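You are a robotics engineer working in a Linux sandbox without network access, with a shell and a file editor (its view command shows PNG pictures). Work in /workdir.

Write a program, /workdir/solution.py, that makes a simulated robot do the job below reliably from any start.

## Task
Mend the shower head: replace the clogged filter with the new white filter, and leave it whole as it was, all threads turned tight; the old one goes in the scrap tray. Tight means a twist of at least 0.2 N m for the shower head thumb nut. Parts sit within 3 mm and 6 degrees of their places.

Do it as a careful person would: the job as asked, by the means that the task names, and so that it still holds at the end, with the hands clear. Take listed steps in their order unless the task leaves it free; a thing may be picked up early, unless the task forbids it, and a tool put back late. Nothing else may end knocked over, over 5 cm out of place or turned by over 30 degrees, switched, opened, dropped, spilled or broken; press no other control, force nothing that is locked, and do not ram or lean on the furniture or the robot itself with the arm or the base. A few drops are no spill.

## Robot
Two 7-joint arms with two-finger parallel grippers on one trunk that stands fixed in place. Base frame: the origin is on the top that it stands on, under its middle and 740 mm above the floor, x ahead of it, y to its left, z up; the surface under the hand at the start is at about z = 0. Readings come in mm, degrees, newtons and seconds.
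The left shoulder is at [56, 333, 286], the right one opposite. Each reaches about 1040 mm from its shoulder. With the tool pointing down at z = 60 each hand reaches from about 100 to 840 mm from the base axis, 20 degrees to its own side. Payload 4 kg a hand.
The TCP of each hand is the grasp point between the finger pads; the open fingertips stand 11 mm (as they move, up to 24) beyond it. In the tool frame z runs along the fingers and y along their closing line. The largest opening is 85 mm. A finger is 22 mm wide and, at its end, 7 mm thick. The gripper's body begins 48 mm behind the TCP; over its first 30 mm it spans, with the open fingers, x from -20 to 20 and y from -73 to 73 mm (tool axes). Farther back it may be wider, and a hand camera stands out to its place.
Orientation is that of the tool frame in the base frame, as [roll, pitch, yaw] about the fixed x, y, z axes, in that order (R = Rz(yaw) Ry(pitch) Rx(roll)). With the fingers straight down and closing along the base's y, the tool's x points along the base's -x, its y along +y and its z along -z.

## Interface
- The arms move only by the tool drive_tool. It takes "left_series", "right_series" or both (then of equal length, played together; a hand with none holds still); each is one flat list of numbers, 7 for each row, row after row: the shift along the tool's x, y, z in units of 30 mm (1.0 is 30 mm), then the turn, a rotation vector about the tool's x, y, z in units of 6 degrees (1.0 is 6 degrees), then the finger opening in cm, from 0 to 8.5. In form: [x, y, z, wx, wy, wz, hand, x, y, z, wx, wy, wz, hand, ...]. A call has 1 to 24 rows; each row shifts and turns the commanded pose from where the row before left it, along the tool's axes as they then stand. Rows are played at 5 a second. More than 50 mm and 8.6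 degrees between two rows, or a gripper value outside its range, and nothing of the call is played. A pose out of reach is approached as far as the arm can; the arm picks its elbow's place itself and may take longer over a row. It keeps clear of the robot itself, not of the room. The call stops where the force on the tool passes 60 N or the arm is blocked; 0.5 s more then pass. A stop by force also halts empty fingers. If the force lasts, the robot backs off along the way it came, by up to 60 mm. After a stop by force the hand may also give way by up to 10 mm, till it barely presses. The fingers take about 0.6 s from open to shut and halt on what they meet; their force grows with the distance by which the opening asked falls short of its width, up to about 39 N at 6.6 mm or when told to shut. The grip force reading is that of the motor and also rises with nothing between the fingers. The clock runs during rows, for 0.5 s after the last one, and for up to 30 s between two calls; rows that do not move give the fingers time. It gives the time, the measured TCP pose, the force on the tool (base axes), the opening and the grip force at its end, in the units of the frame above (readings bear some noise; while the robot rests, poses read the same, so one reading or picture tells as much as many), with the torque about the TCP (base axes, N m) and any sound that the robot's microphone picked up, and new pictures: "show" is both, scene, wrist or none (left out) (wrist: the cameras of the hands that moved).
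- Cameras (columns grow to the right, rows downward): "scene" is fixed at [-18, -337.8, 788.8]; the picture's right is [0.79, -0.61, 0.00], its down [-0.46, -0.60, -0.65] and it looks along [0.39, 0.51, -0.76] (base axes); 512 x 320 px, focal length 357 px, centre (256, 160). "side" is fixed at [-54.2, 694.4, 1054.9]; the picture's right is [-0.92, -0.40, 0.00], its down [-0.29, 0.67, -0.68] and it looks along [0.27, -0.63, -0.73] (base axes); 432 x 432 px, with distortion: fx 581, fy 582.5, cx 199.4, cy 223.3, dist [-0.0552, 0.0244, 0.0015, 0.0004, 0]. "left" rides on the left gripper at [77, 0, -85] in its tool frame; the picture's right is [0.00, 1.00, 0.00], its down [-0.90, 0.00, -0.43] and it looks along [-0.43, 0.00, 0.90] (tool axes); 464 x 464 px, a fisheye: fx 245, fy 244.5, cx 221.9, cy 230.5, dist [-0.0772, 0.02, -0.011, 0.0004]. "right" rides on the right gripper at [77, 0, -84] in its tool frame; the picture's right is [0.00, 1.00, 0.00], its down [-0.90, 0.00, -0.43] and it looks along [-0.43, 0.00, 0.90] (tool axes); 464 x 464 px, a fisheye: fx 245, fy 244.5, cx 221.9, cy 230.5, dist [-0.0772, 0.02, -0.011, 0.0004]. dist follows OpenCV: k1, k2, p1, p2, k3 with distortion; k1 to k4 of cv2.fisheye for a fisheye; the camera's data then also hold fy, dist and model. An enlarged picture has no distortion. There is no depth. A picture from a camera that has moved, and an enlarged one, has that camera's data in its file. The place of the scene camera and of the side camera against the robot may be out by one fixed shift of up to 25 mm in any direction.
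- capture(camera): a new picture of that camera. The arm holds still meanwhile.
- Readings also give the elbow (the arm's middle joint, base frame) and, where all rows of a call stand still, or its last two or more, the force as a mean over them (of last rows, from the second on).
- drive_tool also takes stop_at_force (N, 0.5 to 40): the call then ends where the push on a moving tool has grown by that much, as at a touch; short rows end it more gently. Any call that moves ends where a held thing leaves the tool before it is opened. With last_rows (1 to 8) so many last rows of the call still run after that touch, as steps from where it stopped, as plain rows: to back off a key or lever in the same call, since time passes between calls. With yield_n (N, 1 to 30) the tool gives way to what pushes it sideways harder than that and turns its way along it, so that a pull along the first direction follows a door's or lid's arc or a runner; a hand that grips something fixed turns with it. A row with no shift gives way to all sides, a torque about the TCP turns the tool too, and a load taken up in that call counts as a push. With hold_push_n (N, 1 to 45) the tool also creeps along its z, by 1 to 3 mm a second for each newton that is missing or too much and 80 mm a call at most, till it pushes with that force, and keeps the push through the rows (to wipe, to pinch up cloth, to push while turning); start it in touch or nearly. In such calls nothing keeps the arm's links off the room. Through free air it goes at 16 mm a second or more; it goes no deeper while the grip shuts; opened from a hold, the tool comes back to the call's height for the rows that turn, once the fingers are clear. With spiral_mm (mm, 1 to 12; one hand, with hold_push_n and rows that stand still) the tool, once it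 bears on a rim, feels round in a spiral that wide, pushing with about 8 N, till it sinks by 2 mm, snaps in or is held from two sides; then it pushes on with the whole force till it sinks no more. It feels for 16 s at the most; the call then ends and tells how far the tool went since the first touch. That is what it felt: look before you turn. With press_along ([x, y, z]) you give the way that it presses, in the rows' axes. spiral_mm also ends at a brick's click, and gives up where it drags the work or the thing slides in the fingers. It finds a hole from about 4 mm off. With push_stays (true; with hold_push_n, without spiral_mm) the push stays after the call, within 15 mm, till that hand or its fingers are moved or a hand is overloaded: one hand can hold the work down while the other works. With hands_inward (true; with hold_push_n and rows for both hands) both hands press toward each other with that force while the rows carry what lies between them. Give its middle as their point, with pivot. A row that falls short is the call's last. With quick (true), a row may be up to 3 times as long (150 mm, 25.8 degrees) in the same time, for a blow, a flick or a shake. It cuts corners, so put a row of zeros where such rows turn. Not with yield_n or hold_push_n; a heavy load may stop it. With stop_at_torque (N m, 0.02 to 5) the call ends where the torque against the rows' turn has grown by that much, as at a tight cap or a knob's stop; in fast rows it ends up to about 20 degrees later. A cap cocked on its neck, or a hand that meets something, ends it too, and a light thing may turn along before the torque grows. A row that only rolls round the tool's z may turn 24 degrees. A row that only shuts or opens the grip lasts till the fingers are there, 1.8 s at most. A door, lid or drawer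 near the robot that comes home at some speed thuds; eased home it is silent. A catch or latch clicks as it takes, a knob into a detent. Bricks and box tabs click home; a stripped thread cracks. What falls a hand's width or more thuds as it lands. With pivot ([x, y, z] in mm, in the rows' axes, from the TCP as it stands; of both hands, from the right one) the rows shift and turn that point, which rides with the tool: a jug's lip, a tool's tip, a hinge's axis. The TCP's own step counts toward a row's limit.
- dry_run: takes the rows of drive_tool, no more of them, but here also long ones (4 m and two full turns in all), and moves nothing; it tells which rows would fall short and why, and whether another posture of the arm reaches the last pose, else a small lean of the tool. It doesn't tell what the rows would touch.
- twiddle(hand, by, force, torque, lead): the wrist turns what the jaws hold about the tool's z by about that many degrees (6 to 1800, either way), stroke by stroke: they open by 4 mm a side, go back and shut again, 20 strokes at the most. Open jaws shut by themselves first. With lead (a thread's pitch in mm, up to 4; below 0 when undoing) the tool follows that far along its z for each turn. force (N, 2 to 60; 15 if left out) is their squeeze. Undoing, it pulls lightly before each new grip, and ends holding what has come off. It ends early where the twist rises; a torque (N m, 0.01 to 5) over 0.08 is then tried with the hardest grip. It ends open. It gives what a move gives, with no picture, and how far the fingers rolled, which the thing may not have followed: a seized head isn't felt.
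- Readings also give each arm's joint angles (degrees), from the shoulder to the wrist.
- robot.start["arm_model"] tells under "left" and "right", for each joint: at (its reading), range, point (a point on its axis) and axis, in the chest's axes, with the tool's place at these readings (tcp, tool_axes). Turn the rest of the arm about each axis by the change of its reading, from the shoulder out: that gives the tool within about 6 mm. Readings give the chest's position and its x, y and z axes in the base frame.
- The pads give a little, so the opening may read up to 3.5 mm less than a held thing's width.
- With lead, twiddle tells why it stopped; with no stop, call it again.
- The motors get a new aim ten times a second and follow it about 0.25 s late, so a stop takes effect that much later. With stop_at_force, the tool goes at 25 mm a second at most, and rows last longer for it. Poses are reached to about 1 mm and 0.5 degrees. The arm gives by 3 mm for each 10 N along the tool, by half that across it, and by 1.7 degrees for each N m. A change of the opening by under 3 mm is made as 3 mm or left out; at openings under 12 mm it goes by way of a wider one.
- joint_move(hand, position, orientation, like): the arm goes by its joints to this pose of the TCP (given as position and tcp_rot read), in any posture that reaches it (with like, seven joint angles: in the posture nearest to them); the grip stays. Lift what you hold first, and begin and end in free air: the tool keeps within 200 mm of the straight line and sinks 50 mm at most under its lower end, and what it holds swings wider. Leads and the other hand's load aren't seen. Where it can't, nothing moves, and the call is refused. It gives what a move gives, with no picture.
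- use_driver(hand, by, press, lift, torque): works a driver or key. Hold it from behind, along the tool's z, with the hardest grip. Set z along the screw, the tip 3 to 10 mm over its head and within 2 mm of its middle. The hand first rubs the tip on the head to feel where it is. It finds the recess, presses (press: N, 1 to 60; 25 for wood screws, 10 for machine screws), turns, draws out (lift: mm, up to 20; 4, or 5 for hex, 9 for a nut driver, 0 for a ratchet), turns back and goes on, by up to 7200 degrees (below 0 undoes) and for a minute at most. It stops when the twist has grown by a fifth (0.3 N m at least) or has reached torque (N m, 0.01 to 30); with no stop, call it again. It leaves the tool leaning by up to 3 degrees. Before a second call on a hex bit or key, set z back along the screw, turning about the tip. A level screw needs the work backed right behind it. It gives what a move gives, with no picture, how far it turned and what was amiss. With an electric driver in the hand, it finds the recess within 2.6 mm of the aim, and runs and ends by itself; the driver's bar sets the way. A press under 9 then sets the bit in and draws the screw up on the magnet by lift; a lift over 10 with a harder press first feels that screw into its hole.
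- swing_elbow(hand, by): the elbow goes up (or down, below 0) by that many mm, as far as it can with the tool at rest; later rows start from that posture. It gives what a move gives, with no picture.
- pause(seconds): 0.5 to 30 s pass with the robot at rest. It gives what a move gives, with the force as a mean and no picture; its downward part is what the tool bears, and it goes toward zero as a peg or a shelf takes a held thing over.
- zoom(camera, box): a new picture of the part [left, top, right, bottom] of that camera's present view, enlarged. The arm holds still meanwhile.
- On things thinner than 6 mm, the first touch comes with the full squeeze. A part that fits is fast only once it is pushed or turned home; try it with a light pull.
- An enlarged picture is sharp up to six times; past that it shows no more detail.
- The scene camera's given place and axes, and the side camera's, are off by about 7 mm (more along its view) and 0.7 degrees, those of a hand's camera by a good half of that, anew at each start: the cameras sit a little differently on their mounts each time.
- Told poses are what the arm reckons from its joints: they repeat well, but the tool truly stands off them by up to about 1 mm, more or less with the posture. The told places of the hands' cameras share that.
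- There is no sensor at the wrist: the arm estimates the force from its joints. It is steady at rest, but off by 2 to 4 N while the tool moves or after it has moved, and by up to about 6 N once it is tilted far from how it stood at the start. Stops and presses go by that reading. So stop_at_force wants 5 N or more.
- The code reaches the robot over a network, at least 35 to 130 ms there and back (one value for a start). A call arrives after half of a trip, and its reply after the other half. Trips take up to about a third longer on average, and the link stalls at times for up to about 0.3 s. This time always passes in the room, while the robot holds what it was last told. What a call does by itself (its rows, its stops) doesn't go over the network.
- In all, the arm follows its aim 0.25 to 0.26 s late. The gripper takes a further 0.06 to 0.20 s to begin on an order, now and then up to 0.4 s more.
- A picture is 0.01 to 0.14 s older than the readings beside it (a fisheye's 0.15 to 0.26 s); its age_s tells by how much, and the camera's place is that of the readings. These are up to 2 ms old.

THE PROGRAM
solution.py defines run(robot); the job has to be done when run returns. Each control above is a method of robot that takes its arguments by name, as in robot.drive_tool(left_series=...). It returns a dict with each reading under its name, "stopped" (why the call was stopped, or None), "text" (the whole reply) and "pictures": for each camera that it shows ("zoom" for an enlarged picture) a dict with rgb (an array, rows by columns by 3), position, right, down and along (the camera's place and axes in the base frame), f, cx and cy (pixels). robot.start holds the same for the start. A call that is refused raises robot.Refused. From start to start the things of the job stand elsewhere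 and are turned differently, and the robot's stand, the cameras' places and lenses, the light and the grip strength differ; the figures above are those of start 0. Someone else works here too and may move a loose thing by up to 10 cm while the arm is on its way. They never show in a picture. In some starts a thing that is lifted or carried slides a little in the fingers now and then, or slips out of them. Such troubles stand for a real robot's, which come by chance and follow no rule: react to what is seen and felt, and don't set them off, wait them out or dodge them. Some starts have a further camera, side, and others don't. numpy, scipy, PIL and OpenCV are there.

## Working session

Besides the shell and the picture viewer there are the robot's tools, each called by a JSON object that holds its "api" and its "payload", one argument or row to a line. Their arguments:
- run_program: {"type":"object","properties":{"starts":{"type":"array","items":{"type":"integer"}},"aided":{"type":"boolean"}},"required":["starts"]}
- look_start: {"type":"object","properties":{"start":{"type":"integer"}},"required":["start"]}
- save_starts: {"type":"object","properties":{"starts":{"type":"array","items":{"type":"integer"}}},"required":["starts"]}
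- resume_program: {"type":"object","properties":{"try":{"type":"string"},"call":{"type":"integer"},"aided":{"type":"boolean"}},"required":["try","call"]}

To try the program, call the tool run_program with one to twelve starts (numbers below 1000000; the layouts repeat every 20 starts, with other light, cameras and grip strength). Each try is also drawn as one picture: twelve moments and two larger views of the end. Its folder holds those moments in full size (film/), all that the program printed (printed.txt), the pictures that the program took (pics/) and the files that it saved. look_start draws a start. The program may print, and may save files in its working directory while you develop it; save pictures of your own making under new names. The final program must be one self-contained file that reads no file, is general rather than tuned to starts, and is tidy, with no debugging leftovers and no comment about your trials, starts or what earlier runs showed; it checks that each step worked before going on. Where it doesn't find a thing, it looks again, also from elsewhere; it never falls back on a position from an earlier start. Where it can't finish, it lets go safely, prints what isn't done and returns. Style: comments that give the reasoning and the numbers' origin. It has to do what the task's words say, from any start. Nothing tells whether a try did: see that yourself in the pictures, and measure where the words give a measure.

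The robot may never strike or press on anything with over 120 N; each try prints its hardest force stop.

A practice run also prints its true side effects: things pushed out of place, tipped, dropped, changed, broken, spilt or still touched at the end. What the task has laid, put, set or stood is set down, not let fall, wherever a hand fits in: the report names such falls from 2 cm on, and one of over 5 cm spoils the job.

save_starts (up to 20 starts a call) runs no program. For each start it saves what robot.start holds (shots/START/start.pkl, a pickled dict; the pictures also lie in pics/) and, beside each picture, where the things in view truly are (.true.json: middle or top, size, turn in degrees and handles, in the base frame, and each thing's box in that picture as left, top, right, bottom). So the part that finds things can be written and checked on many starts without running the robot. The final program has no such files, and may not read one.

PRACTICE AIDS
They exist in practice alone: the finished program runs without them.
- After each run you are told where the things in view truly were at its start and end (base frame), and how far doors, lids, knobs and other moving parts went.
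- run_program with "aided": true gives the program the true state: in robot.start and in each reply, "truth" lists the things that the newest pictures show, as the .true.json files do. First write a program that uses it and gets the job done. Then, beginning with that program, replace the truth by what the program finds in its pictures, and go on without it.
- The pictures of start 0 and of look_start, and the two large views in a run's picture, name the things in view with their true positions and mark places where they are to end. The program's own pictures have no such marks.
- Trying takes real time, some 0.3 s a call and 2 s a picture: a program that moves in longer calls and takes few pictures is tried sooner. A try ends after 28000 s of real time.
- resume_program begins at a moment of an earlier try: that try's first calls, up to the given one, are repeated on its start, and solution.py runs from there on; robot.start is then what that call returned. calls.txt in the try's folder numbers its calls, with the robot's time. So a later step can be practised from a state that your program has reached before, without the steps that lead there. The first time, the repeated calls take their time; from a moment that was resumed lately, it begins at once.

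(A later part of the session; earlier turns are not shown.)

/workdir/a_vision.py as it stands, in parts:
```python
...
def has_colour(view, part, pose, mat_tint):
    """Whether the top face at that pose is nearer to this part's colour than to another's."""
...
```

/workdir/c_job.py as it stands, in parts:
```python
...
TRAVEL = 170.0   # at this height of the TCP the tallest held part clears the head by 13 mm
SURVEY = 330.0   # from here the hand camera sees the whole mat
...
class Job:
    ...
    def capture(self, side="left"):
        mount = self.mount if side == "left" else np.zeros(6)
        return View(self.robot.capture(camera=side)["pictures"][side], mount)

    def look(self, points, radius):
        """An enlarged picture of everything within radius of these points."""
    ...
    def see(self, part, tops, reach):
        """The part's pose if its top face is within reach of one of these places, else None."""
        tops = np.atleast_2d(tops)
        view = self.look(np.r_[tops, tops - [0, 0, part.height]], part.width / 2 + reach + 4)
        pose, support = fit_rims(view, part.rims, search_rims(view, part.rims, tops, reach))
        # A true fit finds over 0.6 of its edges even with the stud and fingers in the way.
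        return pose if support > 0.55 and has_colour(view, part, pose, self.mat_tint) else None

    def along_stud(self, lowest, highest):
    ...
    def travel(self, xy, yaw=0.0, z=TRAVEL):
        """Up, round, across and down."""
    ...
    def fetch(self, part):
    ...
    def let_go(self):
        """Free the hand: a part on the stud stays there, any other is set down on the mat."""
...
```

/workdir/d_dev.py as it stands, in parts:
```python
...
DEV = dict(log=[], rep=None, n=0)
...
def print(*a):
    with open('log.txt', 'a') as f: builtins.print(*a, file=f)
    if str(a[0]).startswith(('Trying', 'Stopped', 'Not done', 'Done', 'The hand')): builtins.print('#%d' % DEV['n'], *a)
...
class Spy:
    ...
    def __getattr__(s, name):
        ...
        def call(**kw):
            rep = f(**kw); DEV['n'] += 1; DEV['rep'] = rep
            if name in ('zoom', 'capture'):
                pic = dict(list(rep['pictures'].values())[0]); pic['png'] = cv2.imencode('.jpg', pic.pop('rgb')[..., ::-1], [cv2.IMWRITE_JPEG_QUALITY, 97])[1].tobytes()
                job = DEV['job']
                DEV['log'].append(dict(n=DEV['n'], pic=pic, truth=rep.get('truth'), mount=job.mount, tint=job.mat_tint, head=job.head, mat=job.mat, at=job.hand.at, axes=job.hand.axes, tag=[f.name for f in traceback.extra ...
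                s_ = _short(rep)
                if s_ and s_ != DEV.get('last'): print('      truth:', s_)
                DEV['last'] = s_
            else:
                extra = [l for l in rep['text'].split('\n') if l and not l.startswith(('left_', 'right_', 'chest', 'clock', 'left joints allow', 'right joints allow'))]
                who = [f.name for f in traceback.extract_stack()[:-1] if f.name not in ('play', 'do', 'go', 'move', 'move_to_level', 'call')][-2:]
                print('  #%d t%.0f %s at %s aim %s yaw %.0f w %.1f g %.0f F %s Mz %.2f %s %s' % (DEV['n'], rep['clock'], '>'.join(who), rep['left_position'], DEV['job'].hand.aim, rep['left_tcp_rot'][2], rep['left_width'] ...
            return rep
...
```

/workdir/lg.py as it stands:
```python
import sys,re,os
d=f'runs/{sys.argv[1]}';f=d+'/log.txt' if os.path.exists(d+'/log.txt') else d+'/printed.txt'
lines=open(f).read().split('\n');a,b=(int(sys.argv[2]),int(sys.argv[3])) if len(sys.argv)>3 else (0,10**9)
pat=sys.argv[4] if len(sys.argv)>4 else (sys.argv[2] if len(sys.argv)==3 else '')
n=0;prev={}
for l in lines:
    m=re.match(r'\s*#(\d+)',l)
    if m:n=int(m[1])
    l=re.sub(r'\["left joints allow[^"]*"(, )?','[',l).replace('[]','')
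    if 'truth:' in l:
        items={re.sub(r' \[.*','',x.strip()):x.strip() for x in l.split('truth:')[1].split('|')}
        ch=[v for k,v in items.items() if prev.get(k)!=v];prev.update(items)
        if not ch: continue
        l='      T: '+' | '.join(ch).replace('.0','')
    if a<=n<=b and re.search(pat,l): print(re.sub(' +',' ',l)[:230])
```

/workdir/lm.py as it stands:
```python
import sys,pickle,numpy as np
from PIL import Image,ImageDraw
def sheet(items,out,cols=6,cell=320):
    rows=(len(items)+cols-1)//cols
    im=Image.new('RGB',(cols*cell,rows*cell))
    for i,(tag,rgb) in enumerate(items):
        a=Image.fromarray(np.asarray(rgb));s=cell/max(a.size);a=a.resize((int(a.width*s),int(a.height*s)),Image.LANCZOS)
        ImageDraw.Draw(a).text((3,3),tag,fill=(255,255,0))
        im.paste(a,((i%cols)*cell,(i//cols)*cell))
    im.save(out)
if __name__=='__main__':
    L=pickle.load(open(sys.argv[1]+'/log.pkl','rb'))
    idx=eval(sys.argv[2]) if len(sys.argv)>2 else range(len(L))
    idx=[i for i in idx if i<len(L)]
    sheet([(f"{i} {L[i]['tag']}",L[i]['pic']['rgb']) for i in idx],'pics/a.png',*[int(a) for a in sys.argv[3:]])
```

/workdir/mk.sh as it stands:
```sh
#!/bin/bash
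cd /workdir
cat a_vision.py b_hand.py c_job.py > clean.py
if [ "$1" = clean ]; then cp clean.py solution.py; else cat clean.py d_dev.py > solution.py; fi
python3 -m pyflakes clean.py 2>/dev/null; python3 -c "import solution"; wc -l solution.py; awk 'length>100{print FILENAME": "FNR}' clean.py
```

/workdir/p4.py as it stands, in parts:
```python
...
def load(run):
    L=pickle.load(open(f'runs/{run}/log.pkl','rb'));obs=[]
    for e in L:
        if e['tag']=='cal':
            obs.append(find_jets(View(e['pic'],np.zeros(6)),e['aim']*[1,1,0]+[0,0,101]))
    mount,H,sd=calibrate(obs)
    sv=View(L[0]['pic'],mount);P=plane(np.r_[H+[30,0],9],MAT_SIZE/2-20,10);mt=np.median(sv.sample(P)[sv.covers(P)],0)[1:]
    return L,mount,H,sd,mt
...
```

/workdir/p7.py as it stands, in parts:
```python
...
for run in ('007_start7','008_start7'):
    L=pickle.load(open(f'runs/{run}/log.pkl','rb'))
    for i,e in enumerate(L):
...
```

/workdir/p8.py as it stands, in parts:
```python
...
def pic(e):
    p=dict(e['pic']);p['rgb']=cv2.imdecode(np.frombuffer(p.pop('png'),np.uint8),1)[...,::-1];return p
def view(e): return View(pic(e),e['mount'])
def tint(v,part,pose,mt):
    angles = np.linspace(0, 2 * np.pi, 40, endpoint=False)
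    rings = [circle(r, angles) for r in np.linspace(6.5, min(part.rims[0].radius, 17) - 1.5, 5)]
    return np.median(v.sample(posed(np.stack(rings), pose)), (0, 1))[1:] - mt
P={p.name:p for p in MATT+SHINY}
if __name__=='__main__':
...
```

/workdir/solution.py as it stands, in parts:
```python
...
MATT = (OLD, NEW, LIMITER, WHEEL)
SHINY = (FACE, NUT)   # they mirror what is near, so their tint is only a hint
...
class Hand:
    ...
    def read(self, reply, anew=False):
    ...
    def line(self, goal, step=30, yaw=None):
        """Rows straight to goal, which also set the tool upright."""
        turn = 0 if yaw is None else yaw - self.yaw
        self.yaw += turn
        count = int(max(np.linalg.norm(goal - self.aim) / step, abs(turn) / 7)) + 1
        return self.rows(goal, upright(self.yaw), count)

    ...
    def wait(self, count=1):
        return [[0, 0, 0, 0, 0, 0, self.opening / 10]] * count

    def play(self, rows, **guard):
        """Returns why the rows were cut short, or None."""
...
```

```bash
cd /workdir && python3 lg.py 013_start21 180 245
```

```text
 #180 t294 draw_off>twist_off at [330.6, 211.0, 117.0] aim [330.3 210.8 117.6] yaw -45 w 39.9 g 47 F [-0.7, 0.3, -1.5] Mz 0.17 
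 T: clogged filter [330, 211] z[92, 104] tilt0
 fit[47] plate [330.7 211.34 61. 0.08 0.6 ] sup 0.75
 #182 t298 draw_off>twist_off at [330.2, 210.8, 125.9] aim [330.3 210.8 125.6] yaw -45 w 39.3 g 48 F [-1.1, 0.2, -1.8] Mz -0.12 
 T: clogged filter [330, 211] z[101, 113] tilt0
 fit[48] plate [330.54 210.61 61.28 -0.82 -0.64] sup 0.77
 #184 t303 draw_off>twist_off at [331.0, 211.0, 133.4] aim [330.3 210.8 133.6] yaw -45 w 39.3 g 48 F [-0.1, 0.0, -0.6] Mz -0.11 
 T: clogged filter [331, 211] z[108, 121] tilt0
 fit[49] plate [330.7 210.87 61.21 -0.83 -0.66] sup 0.82
 #186 t304 fetch>draw_off at [330.2, 211.6, 144.9] aim [330.3 210.8 144.9] yaw -45 w 39.3 g 48 F [-1.6, 0.8, -1.0] Mz 0.12 
 T: clogged filter [330, 211] z[120, 132] tilt0
 fit[50] filter [330.76 212.36 131.88 -0.24 0.2 ] sup 0.91
 #188 t307 views>travel at [296.1, 66.6, 169.9] aim [267. -65. 170.] yaw -0 w 27.6 g 0 F [-1.3, 0.7, -0.6] Mz -0.07 STOP stopped in row 10 (left hand): the held thing left the tool; the commanded pose is now the measured one ['hea
Trying the clogged filter again: stopped in row 10 (left hand): the held thing left the tool; the commanded pose is now the measured one
 #189 t308 let_go>release at [296.5, 66.7, 169.9] aim [296.1 66.6 169.9] yaw -0 w 52.5 g 0 F [-1.2, 0.8, 0.0] Mz -0.05 
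 #190 t309 let_go>release at [296.5, 66.7, 169.9] aim [296.1 66.6 170. ] yaw -0 w 52.5 g 0 F [-1.2, 0.8, 0.0] Mz -0.06 
 #191 t311 bring>take_posture at [296.6, 66.5, 330.5] aim [296.3 66.6 330. ] yaw -0 w 52.5 g 0 F [-1.1, 0.5, -0.5] Mz 0.02 q [102 9 64 97 -8 79 -37]
 #192 t318 bring>take_posture at [325.4, 150.0, 330.1] aim [296.3 66.6 330. ] yaw -0 w 52.5 g 0 F [0.4, -0.6, -0.7] Mz -0.03 q [-28 9 -71 99 9 79 -44]
 #193 t320 locate>travel at [330.5, 210.6, 169.7] aim [330.6 210.6 170. ] yaw -0 w 52.5 g 0 F [-0.6, 0.5, -1.8] Mz -0.07 q [-26 20 -62 124 24 49 -50]
 fit[51] filter [332.14 210.32 82.47 2.74 -4.31] sup 0.08
 #195 t323 surveys>travel at [324.7, 149.9, 329.6] aim [325. 150. 330.] yaw -0 w 52.5 g 0 F [-0.6, 1.0, -2.1] Mz 0.01 q [-32 10 -75 99 10 78 -45]
 T: clogged filter [305, 107] z[9, 21] tilt0
 #197 t326 locate>travel at [406.4, 322.6, 170.2] aim [407. 322. 170.] yaw 0 w 52.5 g 0 F [-0.8, 0.6, -1.4] Mz -0.02 q [-42 27 -59 115 29 54 -32]
 fit[53] filter [398.77 327.31 11.25 1.88 -1.68] sup 0.11
 #199 t328 locate>travel at [307.7, 109.4, 169.9] aim [307. 110. 170.] yaw 0 w 52.5 g 0 F [0.5, 0.8, -0.6] Mz 0.24 q [ -2 24 -58 118 27 52 -71]
 fit[54] filter [305.07 107.91 21.15 0.07 0.11] sup 1.00
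 #201 t331 bring>fetch at [307.4, 109.8, 169.7] aim [307.4 109.7 170. ] yaw -90 w 58.5 g 0 F [-0.9, 0.8, -1.1] Mz -0.01 
 #202 t336 bring>fetch at [305.7, 108.4, 63.9] aim [305.1 107.9 63.8] yaw -90 w 58.5 g 0 F [-0.4, -0.5, -0.9] Mz 0.02 
 fit[55] filter [305.88 108.05 21.05 -0.03 -0.15] sup 0.99
 #204 t338 bring>fetch at [305.9, 107.9, 34.3] aim [305.9 108.1 33.8] yaw -90 w 58.5 g 0 F [-1.3, 0.4, -0.7] Mz 0.02 
 #205 t340 fetch>shut_on at [306.0, 108.0, 34.4] aim [305.9 108. 34.05] yaw -90 w 38.7 g 48 F [-1.1, 0.4, -0.5] Mz 0.02 
 #206 t341 bring>fetch at [306.0, 108.4, 49.2] aim [305.9 108. 48.8] yaw -90 w 38.7 g 48 F [-0.4, 0.4, -0.7] Mz -0.08 
 T: clogged filter [306, 108] z[24, 36] tilt0
 fit[56] filter [306.4 108.51 35.59 -0.33 -0.15] sup 0.94
 #208 t346 views>travel at [266.9, -65.3, 170.1] aim [267. -65. 170.] yaw 0 w 38.7 g 47 F [-1.1, 1.3, -0.1] Mz 0.20 q [ 46 29 -24 98 14 56 -75]
 T: clogged filter [268, -65] z[144, 157] tilt0
 fit[58] filter [267.9 -64.68 156.89 -0.07 -0.25] sup 0.90
 #211 t347 set_down>travel at [310.1, -69.7, 169.7] aim [310. -69.6 170. ] yaw 0 w 38.7 g 48 F [-0.4, 1.4, 0.0] Mz 0.02 q [ 43 32 -23 93 14 58 -70]
 #212 t353 scrap>set_down at [309.5, -68.8, 48.0] aim [310. -69.6 48.2] yaw 0 w 38.4 g 46 F [0.6, -0.5, -0.1] Mz 0.03 
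 #213 t354 set_down>press at [309.9, -69.3, 44.6] aim [309.8 -69.2 45.1] yaw 0 w 38.4 g 46 F [-0.1, -0.8, 0.1] Mz 0.00 
 #214 t355 set_down>press at [309.7, -69.2, 42.0] aim [309.8 -69.2 42.1] yaw 0 w 38.4 g 45 F [0.1, -0.3, -1.2] Mz -0.03 
 #215 t356 set_down>press at [310.0, -69.5, 38.8] aim [309.8 -69.2 39.1] yaw 0 w 38.4 g 46 F [0.3, -0.5, -1.2] Mz -0.06 
 #216 t357 set_down>press at [310.2, -69.8, 38.5] aim [309.8 -69.2 36.2] yaw 0 w 38.4 g 46 F [-0.1, 0.8, 2.7] Mz 0.01 
 #217 t358 set_down>release at [310.0, -69.6, 36.5] aim [309.8 -69.2 36.2] yaw 0 w 51.9 g 0 F [-0.4, -0.5, -1.0] Mz 0.10 
 #218 t360 set_down>release at [310.2, -69.6, 170.0] aim [309.8 -69.2 170. ] yaw 0 w 51.9 g 0 F [0.5, 0.6, -0.9] Mz 0.09 
 #219 t361 views>travel at [265.4, -69.0, 170.3] aim [266. -69. 170.] yaw 0 w 51.9 g 0 F [-1.1, 1.8, -0.3] Mz 0.00 q [ 47 29 -23 97 13 56 -75]
 T: clogged filter [311, -69] z[13, 25] tilt0
 #221 t363 locate>travel at [311.7, -68.9, 169.3] aim [311.2 -69.2 170. ] yaw 0 w 51.9 g 0 F [-0.2, 0.2, -0.7] Mz 0.00 q [ 42 32 -24 93 15 58 -71]
 fit[60] filter [311.36 -68.96 25.45 0.03 0.24] sup 0.99
===== put on the white filter call 222
 #223 t365 locate>travel at [433.9, -13.0, 169.6] aim [433.6 -12.8 170. ] yaw 0 w 51.9 g 0 F [-1.0, 1.6, -2.1] Mz -0.08 q [ 29 36 -22 85 14 62 -54]
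 fit[61] filter [433.52 -12.72 21.4 0.04 0.11] sup 1.00
 #225 t366 bring>fetch at [433.8, -13.3, 169.5] aim [433.75 -12.9 169.8 ] yaw 0 w 57.9 g 0 F [-1.0, 1.6, -2.2] Mz -0.07 
 #226 t371 bring>fetch at [433.9, -13.1, 64.0] aim [433.5 -12.7 64. ] yaw 0 w 57.9 g 0 F [-0.1, 0.5, -0.1] Mz 0.12 
 fit[62] filter [433.16 -12.73 21.16 -0.01 0.03] sup 1.00
 #228 t373 bring>fetch at [432.6, -12.7, 33.9] aim [433.2 -12.7 34. ] yaw 0 w 57.9 g 0 F [-1.1, 1.2, -1.1] Mz 0.04 
 #229 t374 fetch>settle at [432.7, -12.8, 34.1] aim [433.5 -12.7 34.1] yaw 0 w 57.9 g 0 F [-1.1, 1.2, -1.2] Mz 0.07 
 #230 t375 fetch>settle at [434.1, -12.9, 34.0] aim [433.6 -12.7 34. ] yaw 0 w 57.9 g 0 F [-1.2, 2.0, -1.0] Mz -0.17 
 #231 t376 fetch>settle at [432.6, -12.6, 34.1] aim [432.9 -12.6 34. ] yaw 0 w 57.9 g 0 F [-1.4, 1.5, -1.4] Mz 0.08 
 #232 t378 fetch>shut_on at [432.7, -12.6, 34.2] aim [432.75 -12.6 34.05] yaw 0 w 39.9 g 48 F [-1.5, 1.7, -1.0] Mz 0.08 
 #233 t379 bring>fetch at [432.5, -12.8, 49.1] aim [432.8 -12.6 49. ] yaw 0 w 39.9 g 48 F [-0.8, 0.0, -1.0] Mz 0.09 
 T: white filter [433, -13] z[24, 36] tilt0
 fit[63] filter [433.13 -12.14 36.41 0.07 -0.05] sup 0.96
 #235 t382 find_tip>travel at [338.4, 142.8, 170.5] aim [295.6 210.6 170. ] yaw 0 w 27.3 g 0 F [0.3, 1.5, -1.0] Mz 0.01 STOP stopped in row 12 (left hand): the held thing left the tool; the commanded pose is now the measured one [
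Trying the white filter again: stopped in row 12 (left hand): the held thing left the tool; the commanded pose is now the measured one
 #236 t383 let_go>release at [338.4, 142.7, 170.4] aim [338.4 142.8 170.5] yaw 0 w 51.9 g 0 F [-0.1, 0.5, -1.0] Mz -0.01 
 #237 t384 let_go>release at [338.4, 142.7, 170.5] aim [338.4 142.8 170.5] yaw 0 w 51.9 g 0 F [-0.1, 0.5, -1.0] Mz -0.01 
 #238 t386 bring>take_posture at [338.2, 142.8, 330.4] aim [338.4 142.8 330. ] yaw 0 w 51.9 g 0 F [-0.1, 0.6, -2.2] Mz -0.13 q [ 10 5 -26 98 2 78 -36]
 #239 t389 bring>take_posture at [324.4, 149.9, 329.5] aim [338.4 142.8 330. ] yaw 0 w 51.9 g 0 F [-2.3, 1.4, 0.2] Mz -0.09 q [-30 9 -72 99 9 78 -44]
 #240 t392 locate>travel at [433.2, -13.3, 169.8] aim [433.5 -12.7 170. ] yaw 0 w 51.9 g 0 F [0.0, 1.0, -0.2] Mz 0.02 q [ 15 44 -50 84 35 68 -70]
 T: white filter [362, 107] z[9, 21] tilt0
 fit[64] filter [446.39 -27.38 21.4 0. 0. ] sup 0.00
 #242 t396 surveys>travel at [325.8, 150.5, 330.6] aim [325. 150. 330.] yaw 0 w 51.9 g 0 F [-0.7, 0.2, -1.4] Mz -0.15 q [-27 8 -68 99 7 78 -42]
 #244 t398 locate>travel at [360.5, 109.9, 169.8] aim [361. 110. 170.] yaw 0 w 51.9 g 0 F [-0.2, 0.3, -1.5] Mz -0.15 q [ -3 29 -55 111 29 55 -66]
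 fit[66] filter [362.75 107.66 20.46 -0.03 -0.02] sup 1.00
```

```bash
cd /workdir && cat > p15.py <<'EOF'
from p8 import *
from lm import sheet
L=pickle.load(open('runs/013_start28/log.pkl','rb'))
it=[]
for k,e in enumerate(L):
    for name,pose,sup in e['fits']:
        if name in('swirl wheel','flow limiter') and sup>.55:
            t=tint(view(e),P[name],pose,e['tint']);ok=has_colour(view(e),P[name],pose,e['tint'])
            print(k,name,pose[:3],t,ok)
            if len(it)<12 and (not ok or k in(32,33,72,70)): it.append(('%d %s %s'%(k,name,ok),pic(e)['rgb']))
print(L[-1]['tint'])
sheet(it[:8],'pics/a.png',4,400)
EOF
python3 p15.py; python3 p8.py 013 | cut -c1-170
```

```text
32 swirl wheel [331.06 160.15  94.96] [-0.16  0.33] True
33 swirl wheel [330.84 160.2   95.04] [-0.08  0.27] True
34 swirl wheel [330.77 160.16 130.47] [0.02 0.16] False
35 swirl wheel [400.32 353.4   20.35] [-0.18  0.41] True
36 swirl wheel [400.68 353.78  20.11] [-0.21  0.45] True
37 swirl wheel [400.7  353.65  34.95] [-0.12  0.38] True
38 swirl wheel [399.89 354.21  20.16] [-0.18  0.42] True
39 flow limiter [330.85 160.04  83.95] [-0.4  -0.55] True
40 flow limiter [330.35 159.93  83.7 ] [-0.3  -0.45] True
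41 flow limiter [330.41 159.37 130.87] [-0.07 -0.25] True
42 flow limiter [429.87  95.59  19.45] [-0.37 -0.3 ] True
64 flow limiter [429.91  95.3   20.23] [-0.37 -0.29] True
68 flow limiter [490.13  17.18  19.81] [-0.37 -0.29] True
69 flow limiter [490.31  16.82  19.75] [-0.5  -0.51] True
70 flow limiter [491.33  17.3   34.89] [-0.44 -0.58] True
72 flow limiter [296.89 159.26 155.97] [-0.07 -0.25] True
73 flow limiter [330.87 160.36 127.13] [-0.07 -0.25] False
74 flow limiter [429.25  94.63  20.21] [-0.38 -0.32] True
75 flow limiter [429.4   94.46  19.71] [-0.35 -0.45] True
76 flow limiter [429.66  93.97  35.16] [-0.09 -0.26] True
78 flow limiter [295.71 159.96 155.19] [-0.07 -0.25] False
79 flow limiter [331.63 159.49 127.62] [-0.06 -0.25] False
80 flow limiter [430.03  94.96  20.71] [-0.38 -0.32] True
81 flow limiter [430.45  95.18  19.91] [-0.36 -0.46] True
82 flow limiter [431.08  94.85  34.89] [-0.11 -0.26] True
84 flow limiter [295.88 159.2  154.42] [-0.08 -0.26] True
85 flow limiter [330.47 159.77 128.38] [-0.09 -0.26] True
86 flow limiter [331.53 159.86  83.64] [-0.41 -0.56] True
87 swirl wheel [399.77 354.1   20.08] [-0.18  0.42] True
88 swirl wheel [399.88 354.2   20.15] [-0.21  0.45] True
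89 swirl wheel [400.14 354.42  34.49] [-0.11  0.38] True
91 swirl wheel [295.6  159.4  155.56] [0.03 0.16] False
92 swirl wheel [401.15 355.51  20.  ] [-0.18  0.42] True
93 swirl wheel [401.03 355.29  20.14] [-0.21  0.45] True
94 swirl wheel [401.38 354.77  34.54] [-0.11  0.38] True
96 swirl wheel [295.81 159.42 156.16] [0.02 0.16] False
97 swirl wheel [399.96 355.08  20.17] [-0.18  0.42] True
98 swirl wheel [400.22 355.17  19.98] [-0.21  0.45] True
99 swirl wheel [399.97 354.68  33.87] [-0.12  0.38] True
101 swirl wheel [296.46 159.35 155.25] [0.02 0.17] False
102 swirl wheel [400.65 355.04  20.51] [-0.18  0.42] True
103 swirl wheel [400.64 355.34  19.95] [-0.2   0.45] True
104 swirl wheel [401.14 354.47  35.53] [-0.11  0.39] True
106 swirl wheel [295.82 159.35 155.66] [0.02 0.17] False
109 swirl wheel [338.13 247.62  19.73] [-0.21  0.43] True
110 swirl wheel [337.62 247.81  20.23] [-0.22  0.43] True
111 swirl wheel [338.38 247.96  34.81] [-0.08  0.37] True
113 swirl wheel [297.43 159.41 156.87] [0.02 0.17] True
114 swirl wheel [401.96 354.31  20.62] [-0.18  0.42] True
115 swirl wheel [401.97 354.59  20.2 ] [-0.2   0.45] True
116 swirl wheel [401.63 354.18  34.97] [-0.11  0.38] True
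118 swirl wheel [295.14 159.19 155.31] [0.02 0.17] False
[-0.09 -0.08]
('flow limiter', 'air', 'inspect')            40 min [-0.44 -0.58  0.82 -0.84] max [-0.07 -0.25  0.92  0.86]
('flow limiter', 'mat', 'fetch')              14 min [-0.5  -0.53  0.98 -0.29] max [-0.35 -0.44  1.    1.02]
('flow limiter', 'mat', 'locate')             27 min [-0.46 -0.42  0.98 -0.55] max [-0.29 -0.23  1.    1.11]
('flow limiter', 'stud', 'fetch')             12 min [-0.42 -0.59  0.85 -0.39] max [-0.3  -0.45  0.93  0.7 ]
('flow limiter', 'stud', 'inspect')           14 min [-0.24 -0.33  0.82 -0.87] max [-0.06 -0.25  0.92  0.4 ]
('flow limiter', 'stud', 'locate')            24 min [-0.46 -0.65  0.68 -0.7 ] max [-0.4  -0.55  0.87  0.58]
('spray face', 'air', 'inspect')              34 min [ 0.13 -0.07  0.69 -1.37] max [ 0.18 -0.    0.78  0.76]
('spray face', 'mat', 'fetch')                11 min [ 0.11 -0.03  0.81 -0.07] max [0.15 0.03 0.86 0.73]
('spray face', 'mat', 'locate')               23 min [ 0.07  0.04  0.68 -0.52] max [0.12 0.08 0.86 0.76]
('spray face', 'stud', 'fetch')               12 min [ 0.16 -0.08  0.68 -0.49] max [ 0.19 -0.04  0.79  1.05]
('spray face', 'stud', 'inspect')             11 min [ 0.14 -0.08  0.72 -0.92] max [ 0.18 -0.03  0.78  0.39]
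('spray face', 'stud', 'locate')              23 min [ 0.15 -0.08  0.67 -0.41] max [ 0.19 -0.02  0.76  0.86]
('swirl wheel', 'air', 'inspect')             47 min [-0.18  0.16  0.72 -0.96] max [0.03 0.42 0.9  0.59]
('swirl wheel', 'mat', 'fetch')               18 min [-0.24  0.4   0.82 -0.34] max [-0.18  0.47  0.91  0.68]
('swirl wheel', 'mat', 'locate')              30 min [-0.21  0.36  0.84 -0.27] max [-0.13  0.44  0.91  1.21]
('swirl wheel', 'stud', 'fetch')              12 min [-0.15  0.27  0.68 -0.15] max [-0.08  0.35  0.76  0.74]
('swirl wheel', 'stud', 'inspect')            11 min [-0.06  0.22  0.78 -0.59] max [-0.01  0.3   0.86  0.33]
('swirl wheel', 'stud', 'locate')             23 min [-0.2   0.33  0.66 -0.48] max [-0.16  0.41  0.81  0.88]
('thumb nut', 'air', 'inspect')               45 min [ 0.35 -1.1   0.78 -1.32] max [ 0.49 -0.83  0.93  0.62]
('thumb nut', 'mat', 'fetch')                 11 min [ 0.37 -1.01  0.94 -0.18] max [ 0.45 -0.82  0.97  0.87]
('thumb nut', 'mat', 'locate')                23 min [ 0.06 -0.64  0.85  0.83] max [ 0.23 -0.16  0.92  2.21]
('thumb nut', 'stud', 'fetch')                12 min [ 0.36 -0.92  0.93 -0.3 ] max [ 0.42 -0.85  0.98  0.51]
('thumb nut', 'stud', 'inspect')              206 min [ 0.47 -1.15  0.76 -1.29] max [ 0.51 -1.01  0.94  1.17]
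('thumb nut', 'stud', 'locate')               23 min [ 0.37 -0.93  0.92 -1.13] max [ 0.42 -0.85  0.99  0.75]
false flow limiter [0. 0.]
false swirl wheel [0.]
```

View /workdir/pics/a.png

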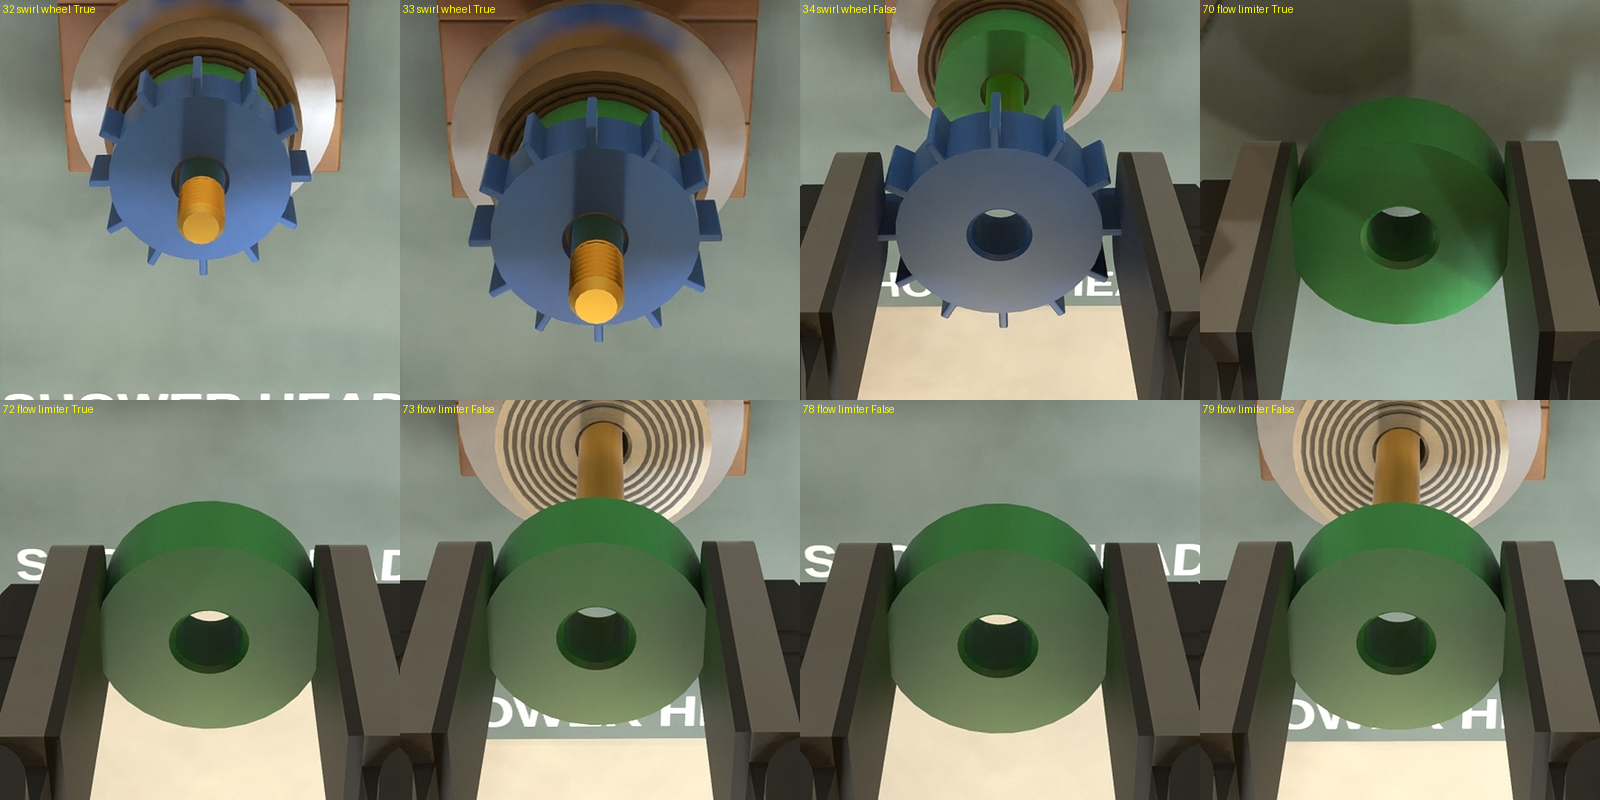

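```bash
cd /workdir && sed -i "s/^P={p.name:p for p in MATT+SHINY}/P={p.name:p for p in MATT+SHINY};P['filter']=NEW/" p8.py && python3 p8.py '01[013]' | grep -v "nut\|face" | cut -c1-170; python3 - <<'EOF'
import pickle
L=pickle.load(open('runs/011_start4/log.pkl','rb'))
for t in [e['truth'] for e in L if 336<=e['n']<=342][-1]: print(t)
EOF
```

```text
('clogged filter', 'air', 'inspect')          51 min [ 0.32 -0.52  0.88 -1.66] max [ 0.45 -0.2   0.94  0.86]
('clogged filter', 'mat', 'fetch')            1 min [ 0.43 -0.45  0.99  0.05] max [ 0.43 -0.45  0.99  0.05]
('clogged filter', 'mat', 'locate')           46 min [ 0.31 -0.3   0.98 -1.98] max [ 0.36 -0.25  1.    1.02]
('clogged filter', 'stud', 'fetch')           23 min [ 0.36 -0.37  0.81 -0.72] max [ 0.39 -0.27  0.88  0.91]
('clogged filter', 'stud', 'locate')          25 min [ 0.37 -0.38  0.8  -1.81] max [ 0.39 -0.3   0.86  0.7 ]
('flow limiter', 'air', 'inspect')            78 min [-0.44 -0.58  0.82 -1.19] max [-0.07 -0.25  0.92  1.37]
('flow limiter', 'mat', 'fetch')              25 min [-0.5  -0.55  0.98 -0.29] max [-0.35 -0.43  1.    1.16]
('flow limiter', 'mat', 'locate')             53 min [-0.46 -0.42  0.97 -1.12] max [-0.29 -0.23  1.    1.27]
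('flow limiter', 'stud', 'fetch')             23 min [-0.42 -0.59  0.82 -0.8 ] max [-0.3  -0.45  0.93  0.82]
('flow limiter', 'stud', 'inspect')           28 min [-0.24 -0.33  0.82 -1.22] max [-0.06 -0.25  0.92  0.45]
('flow limiter', 'stud', 'locate')            50 min [-0.46 -0.65  0.68 -1.27] max [-0.4  -0.55  0.87  0.99]
('swirl wheel', 'air', 'inspect')             85 min [-0.18  0.16  0.72 -1.63] max [0.03 0.42 0.91 0.98]
('swirl wheel', 'mat', 'fetch')               29 min [-0.24  0.4   0.82 -0.34] max [-0.18  0.47  0.94  1.28]
('swirl wheel', 'mat', 'locate')              56 min [-0.21  0.36  0.84 -0.92] max [-0.13  0.45  0.91  1.5 ]
('swirl wheel', 'stud', 'fetch')              23 min [-0.15  0.27  0.68 -0.16] max [-0.08  0.36  0.79  1.09]
('swirl wheel', 'stud', 'inspect')            25 min [-0.07  0.19  0.77 -0.85] max [0.01 0.31 0.87 0.93]
('swirl wheel', 'stud', 'locate')             49 min [-0.22  0.33  0.66 -0.88] max [-0.16  0.41  0.81  0.97]
('white filter', 'air', 'inspect')            51 min [ 0.15 -0.16  0.9  -1.59] max [ 0.22 -0.05  0.98  1.15]
('white filter', 'mat', 'fetch')              24 min [ 0.13 -0.14  0.99 -0.35] max [ 0.22 -0.01  1.    1.15]
('white filter', 'mat', 'locate')             60 min [ 0.1  -0.03  0.99 -1.96] max [0.15 0.03 1.   1.43]
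('white filter', 'stud', 'inspect')           25 min [ 0.17 -0.13  0.91 -1.29] max [ 0.21 -0.07  0.95  0.82]
('white filter', 'stud', 'locate')            25 min [ 0.17 -0.11  0.8  -1.7 ] max [ 0.2  -0.06  0.89  0.82]
false white filter [0.05]
false filter [0.12 0.11 0.09 0.08 0.08 0.06 0.04 0.01]
false flow limiter [0. 0.]
false swirl wheel [0.]
{'name': 'white filter', 'centre': [330.0, 159.0, 67.0], 'size': [40.0, 38.0, 12.0], 'yaw': 102.0, 'tilt': 0, 'foot_top_z': [61.0, 73.0]}
{'name': 'flow limiter', 'centre': [331.0, 160.0, 79.0], 'size': [30.0, 29.0, 11.0], 'yaw': -89.0, 'tilt': 0, 'foot_top_z': [73.0, 84.0]}
{'name': 'swirl wheel', 'centre': [331.0, 160.0, 90.0], 'size': [40.0, 40.0, 11.0], 'yaw': -89.0, 'tilt': 0, 'foot_top_z': [84.0, 95.0]}
{'name': 'spray face', 'centre': [368.0, 221.0, 37.0], 'size': [56.0, 55.0, 40.0], 'yaw': -121.0, 'tilt': 90, 'foot_top_z': [2.0, 72.0]}
{'name': 'shower head thumb nut', 'centre': [399.0, 280.0, 16.0], 'size': [27.0, 27.0, 14.0], 'yaw': -98.0, 'tilt': 0, 'foot_top_z': [9.0, 23.0]}
{'name': 'clogged filter', 'centre': [311.0, -120.0, 19.0], 'size': [40.0, 38.0, 12.0], 'yaw': -89.0, 'tilt': 0, 'foot_top_z': [13.0, 25.0]}
{'name': 'scrap tray', 'top': [310.0, -120.0, 13.0], 'size': [94.0, 79.0], 'yaw': -90.0}
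{'name': 'shower head body', 'centre': [330.0, 160.0, 61.0], 'size': [56.0, 56.0, 103.0], 'yaw': -91.0, 'tilt': 0, 'foot_top_z': [9.0, 112.0]}
{'name': 'shower head parts board', 'centre': [360.0, 160.0, 13.0], 'size': [780.0, 330.0, 26.0], 'yaw': -90.0, 'tilt': 0, 'foot_top_z': [0.0, 26.0]}
{'name': 'shower head leaflet', 'centre': [644.0, 193.0, 133.0], 'size': [420.0, 193.0, 265.0], 'yaw': -89.0, 'tilt': 0, 'foot_top_z': [0.0, 265.0]}
{'name': 'scrap tray', 'centre': [310.0, -120.0, 20.0], 'size': [100.0, 85.0, 22.0], 'yaw': -90.0, 'tilt': 0, 'foot_top_z': [9.0, 31.0]}
```

```bash
cd /workdir && python3 - <<'EOF'
def sub(s,a,b):
    assert s.count(a)==1,(s.count(a),a); return s.replace(a,b)
s=open('c_job.py').read()
s=sub(s,'''        return pose if support > 0.55 and has_colour(view, part, pose, self.mat_tint) else None
''','''        # Between the fingers a sheen washes the colour out, but there the part is known.
        known = part is self.held or has_colour(view, part, pose, self.mat_tint)
        return pose if support > 0.55 and known else None
''')
open('c_job.py','w').write(s)
EOF
cat > mkres.py <<'EOF'
"""mkres.py RUN CALL BODYFILE [k=v ...]: solution.py = dev build + state of RUN at CALL + body(job)."""
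import sys,pickle,subprocess,numpy as np
run,call,body=sys.argv[1],int(sys.argv[2]),sys.argv[3]
subprocess.run(['./mk.sh'])
L=pickle.load(open(f'runs/{run}/log.pkl','rb'));e=L[-1]
places={}
for x in L:
    if x['n']<=call or not places:
        for t in x['truth'] or []:
            if 'centre' in t: places[t['name'].replace('shower head ','')]=[*t['centre'][:2],t['foot_top_z'][1]]
posture=e.get('posture')
if posture is None:
    import re
    q=[l for l in open(f'runs/{run}/log.txt') if 'take_posture' in l][1]
    posture=[float(v) for v in re.search(r'q \[(.*?)\]',q)[1].split()]
st=dict(mount=list(map(float,e['mount'])),tint=list(map(float,e['tint'])),head=list(map(float,e['head'])),mat=list(map(float,e['mat'])),places=places,posture=posture)
args={k:eval(v) for k,v in (a.split('=') for a in sys.argv[4:])}
open('solution.py','a').write(f'''

STATE = {st!r}
ARGS = {args!r}
def truth_of(name):
    for t in DEV['rep'].get('truth') or []:
        if name in t['name'] and 'centre' in t: return t
def run(robot):
    spy = Spy(robot)
    start = dict(robot.pause(seconds=0.5)); start['pictures'] = robot.capture(camera='left')['pictures']
    spy.start = start
    job = Job(spy)
    job.mount, job.mat_tint, job.head, job.mat = (np.array(STATE[k]) for k in ('mount', 'tint', 'head', 'mat'))
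    job.posture = STATE['posture']
    job.places = {{p: np.array(STATE['places'][p.name]) for p in MATT + SHINY if p.name in STATE['places']}}
    job.tray = (np.array(STATE['places']['scrap tray'][:2]), 0.0)
    job.hand.opening = min(job.hand.width, 85)
    try: body(job, **ARGS)
    finally: pickle.dump(DEV['log'], open('log.pkl', 'wb'))
'''+open(body).read())
EOF
sed -i "s/mat=job.mat, at=/mat=job.mat, posture=job.posture, at=/" d_dev.py
cat > e_drop.py <<'EOF'
def drop(job, part, rng, lo=18, hi=55):
    hand = job.hand
    job.fetch(part)
    a = rng.uniform(0, 2 * np.pi); d = np.array([np.cos(a), np.sin(a)])
    spot = job.head + d * rng.uniform(lo, hi + part.width / 2 - 15)
    b = rng.uniform(0, 2 * np.pi); v = np.array([np.cos(b), np.sin(b)])
    job.travel(spot - 75 * v)
    rows = hand.line(np.r_[spot - 45 * v, TRAVEL], 31)
    hand.opening = part.width + 12
    rows += hand.line(np.r_[spot + 45 * v, TRAVEL], 31)
    hand.play(rows + hand.wait(6)); job.held = None
    job.travel(job.head + [-30, 0], z=SURVEY); job.capture()
    t = truth_of(part.name)
    if t is None:
        job.travel(job.head + [60, -100], z=SURVEY); job.capture(); t = truth_of(part.name)
    builtins.print('#%d' % DEV['n'], part.name, 'aimed', (spot - job.head).round(), '->', t and (np.round(t['centre'][:2] - job.head), t['foot_top_z'], 'tilt', t['tilt'], 'yaw', t['yaw']))
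    if t is None: return None
    job.places[part] = np.r_[t['centre'][:2], t['foot_top_z'][1]]
    return t
def body(job, seed, names):
    rng = np.random.default_rng(seed)
    for part in [globals()[n] for n in names]:
        for k in range(4):
            try: t = drop(job, part, rng)
            except Mishap as m:
                builtins.print('mishap', m); job.let_go(); break
            if t is None: break
            c = np.array(t['centre'])
            if t['tilt'] > 5 or t['foot_top_z'][0] > 14 or np.linalg.norm(c[:2] - job.head) < 55:
                job.travel(c[:2]); job.look(c, 50)
                job.travel(c[:2], 90); job.look(c, 50)
                break
EOF
grep "=====" runs/013_start20/log.txt; python3 mkres.py 013_start20 205 e_drop.py seed=1 "names=['NEW','LIMITER','WHEEL','NUT','FACE']"; sed -n 1,6p runs/013_start20/calls.txt
```

```text
===== find the head, the tray and the white filter call 0
===== take off the thumb nut call 26
===== take off the spray face call 96
===== take off the swirl wheel call 119
===== take off the flow limiter call 142
===== lay the clogged filter in the scrap tray call 162
===== put on the white filter call 200
===== put on the flow limiter call 244
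===== put on the swirl wheel call 282
===== put on the spray face call 318
===== screw the thumb nut tight call 355
===== check the head and the tray call 434
1075 solution.py
1 3.0 s drive_tool
2 3.8 s drive_tool
3 13.9 s joint_move
4 15.1 s drive_tool
5 15.3 s capture
6 15.4 s zoom
```

```bash
cd /workdir && python3 mkres.py 013_start20 200 e_drop.py seed=1 "names=['NEW','LIMITER','WHEEL','NUT','FACE']" && grep -n "^STATE" solution.py | cut -c1-900
```

```text
1075 solution.py
1078:STATE = {'mount': [1.6388168495900588, 0.942123083371227, -0.254142679128106, -0.09925576310339988, 0.03225885628906358, -0.2602910579851698], 'tint': [-0.055917881429195404, -0.11351379752159119], 'head': [329.92179226196777, 108.69736647708913], 'mat': [360.0, 100.0, 9.0], 'places': {'white filter': [459.0, -40.0, 21.0], 'spray face': [441.0, 160.0, 49.0], 'thumb nut': [390.0, 230.0, 23.0], 'body': [330.0, 110.0, 112.0], 'parts board': [360.0, 110.0, 26.0], 'scrap tray': [310.0, -170.0, 31.0], 'leaflet': [637.0, 110.0, 265.0], 'swirl wheel': [401.0, 310.0, 20.0], 'flow limiter': [431.0, 50.0, 20.0], 'clogged filter': [312.0, -170.0, 25.0]}, 'posture': [59.0, 12.0, 15.0, 89.0, -3.0, 79.0, -44.0]}
```

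{"api": "resume_program", "payload": {
  "try": "013_start20",
  "call": 200,
  "aided": true
}}

```text
start 20: the program ran to its end; ended at 512 s after 122 calls; force stops 0; side effects: none; picture: runs/014_start20/film.png
truly, at the start (base frame, mm): white filter middle [459.0, -40.0, 15.0], turned -8.0 degrees; spray face middle [330.0, 110.0, 81.0], turned -90.0 degrees; shower head thumb nut middle [330.0, 110.0, 108.0], turned -90.0 degrees; scrap tray top [310.0, -170.0, 13.0], turned -90.0 degrees; shower head body middle [330.0, 110.0, 61.0], turned -90.0 degrees; shower head leaflet middle [637.0, 110.0, 133.0], turned -90.0 degrees; shower head parts board middle [360.0, 110.0, 13.0], turned -90.0 degrees; scrap tray middle [310.0, -170.0, 20.0], turned -90.0 degrees
truly, at the end (base frame, mm): white filter middle [413.0, 48.0, 15.0], turned 71.0 degrees; flow limiter middle [377.0, 118.0, 15.0], turned -87.0 degrees; swirl wheel middle [286.0, 183.0, 15.0], turned 146.0 degrees; spray face middle [363.0, 258.0, 29.0], turned 57.0 degrees; shower head thumb nut middle [367.0, 47.0, 16.0], turned 61.0 degrees; clogged filter middle [312.0, -170.0, 19.0], turned -88.0 degrees; scrap tray top [310.0, -170.0, 13.0], turned -90.0 degrees; shower head body middle [330.0, 110.0, 61.0], turned -90.0 degrees; shower head parts board middle [360.0, 110.0, 13.0], turned -90.0 degrees; shower head leaflet middle [637.0, 110.0, 133.0], turned -90.0 degrees; scrap tray middle [310.0, -170.0, 20.0], turned -90.0 degrees
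#13 white filter aimed [-58.  -4.] -> (array([-68., -15.]), [9.0, 21.0], 'tilt', 0, 'yaw', 0.0)
#26 white filter aimed [ 29. -10.] -> (array([ 54., -21.]), [9.0, 21.0], 'tilt', 0, 'yaw', 39.0)
#40 white filter aimed [ 17. -31.] -> (array([ 82., -53.]), [8.0, 39.0], 'tilt', 28, 'yaw', 83.0)
#59 flow limiter aimed [45.  8.] -> (array([47.,  9.]), [9.0, 20.0], 'tilt', 0, 'yaw', -87.0)
#79 swirl wheel aimed [-25.  45.] -> (array([-44.,  74.]), [9.0, 20.0], 'tilt', 180, 'yaw', 146.0)
#96 thumb nut aimed [-22.   7.] -> (array([ 37., -62.]), [9.0, 23.0], 'tilt', 180, 'yaw', 61.0)
#116 spray face aimed [ 9. 30.] -> (array([ 33., 149.]), [9.0, 49.0], 'tilt', 180, 'yaw', 57.0)
```

```bash
cd /workdir && cat > p16.py <<'EOF'
from p8 import *
from lm import sheet
L=pickle.load(open('runs/%s/log.pkl'%sys.argv[1],'rb'))
it=[(str(e['n']),np.clip(pic(e)['rgb']*1.15,0,255).astype(np.uint8)) for e in L if e['tag'][-2]=='body' and e['tag'][-1]=='look']
sheet(it,'pics/a.png',4,400)
EOF
python3 p16.py 014_start20
```

```text
(no output)
```

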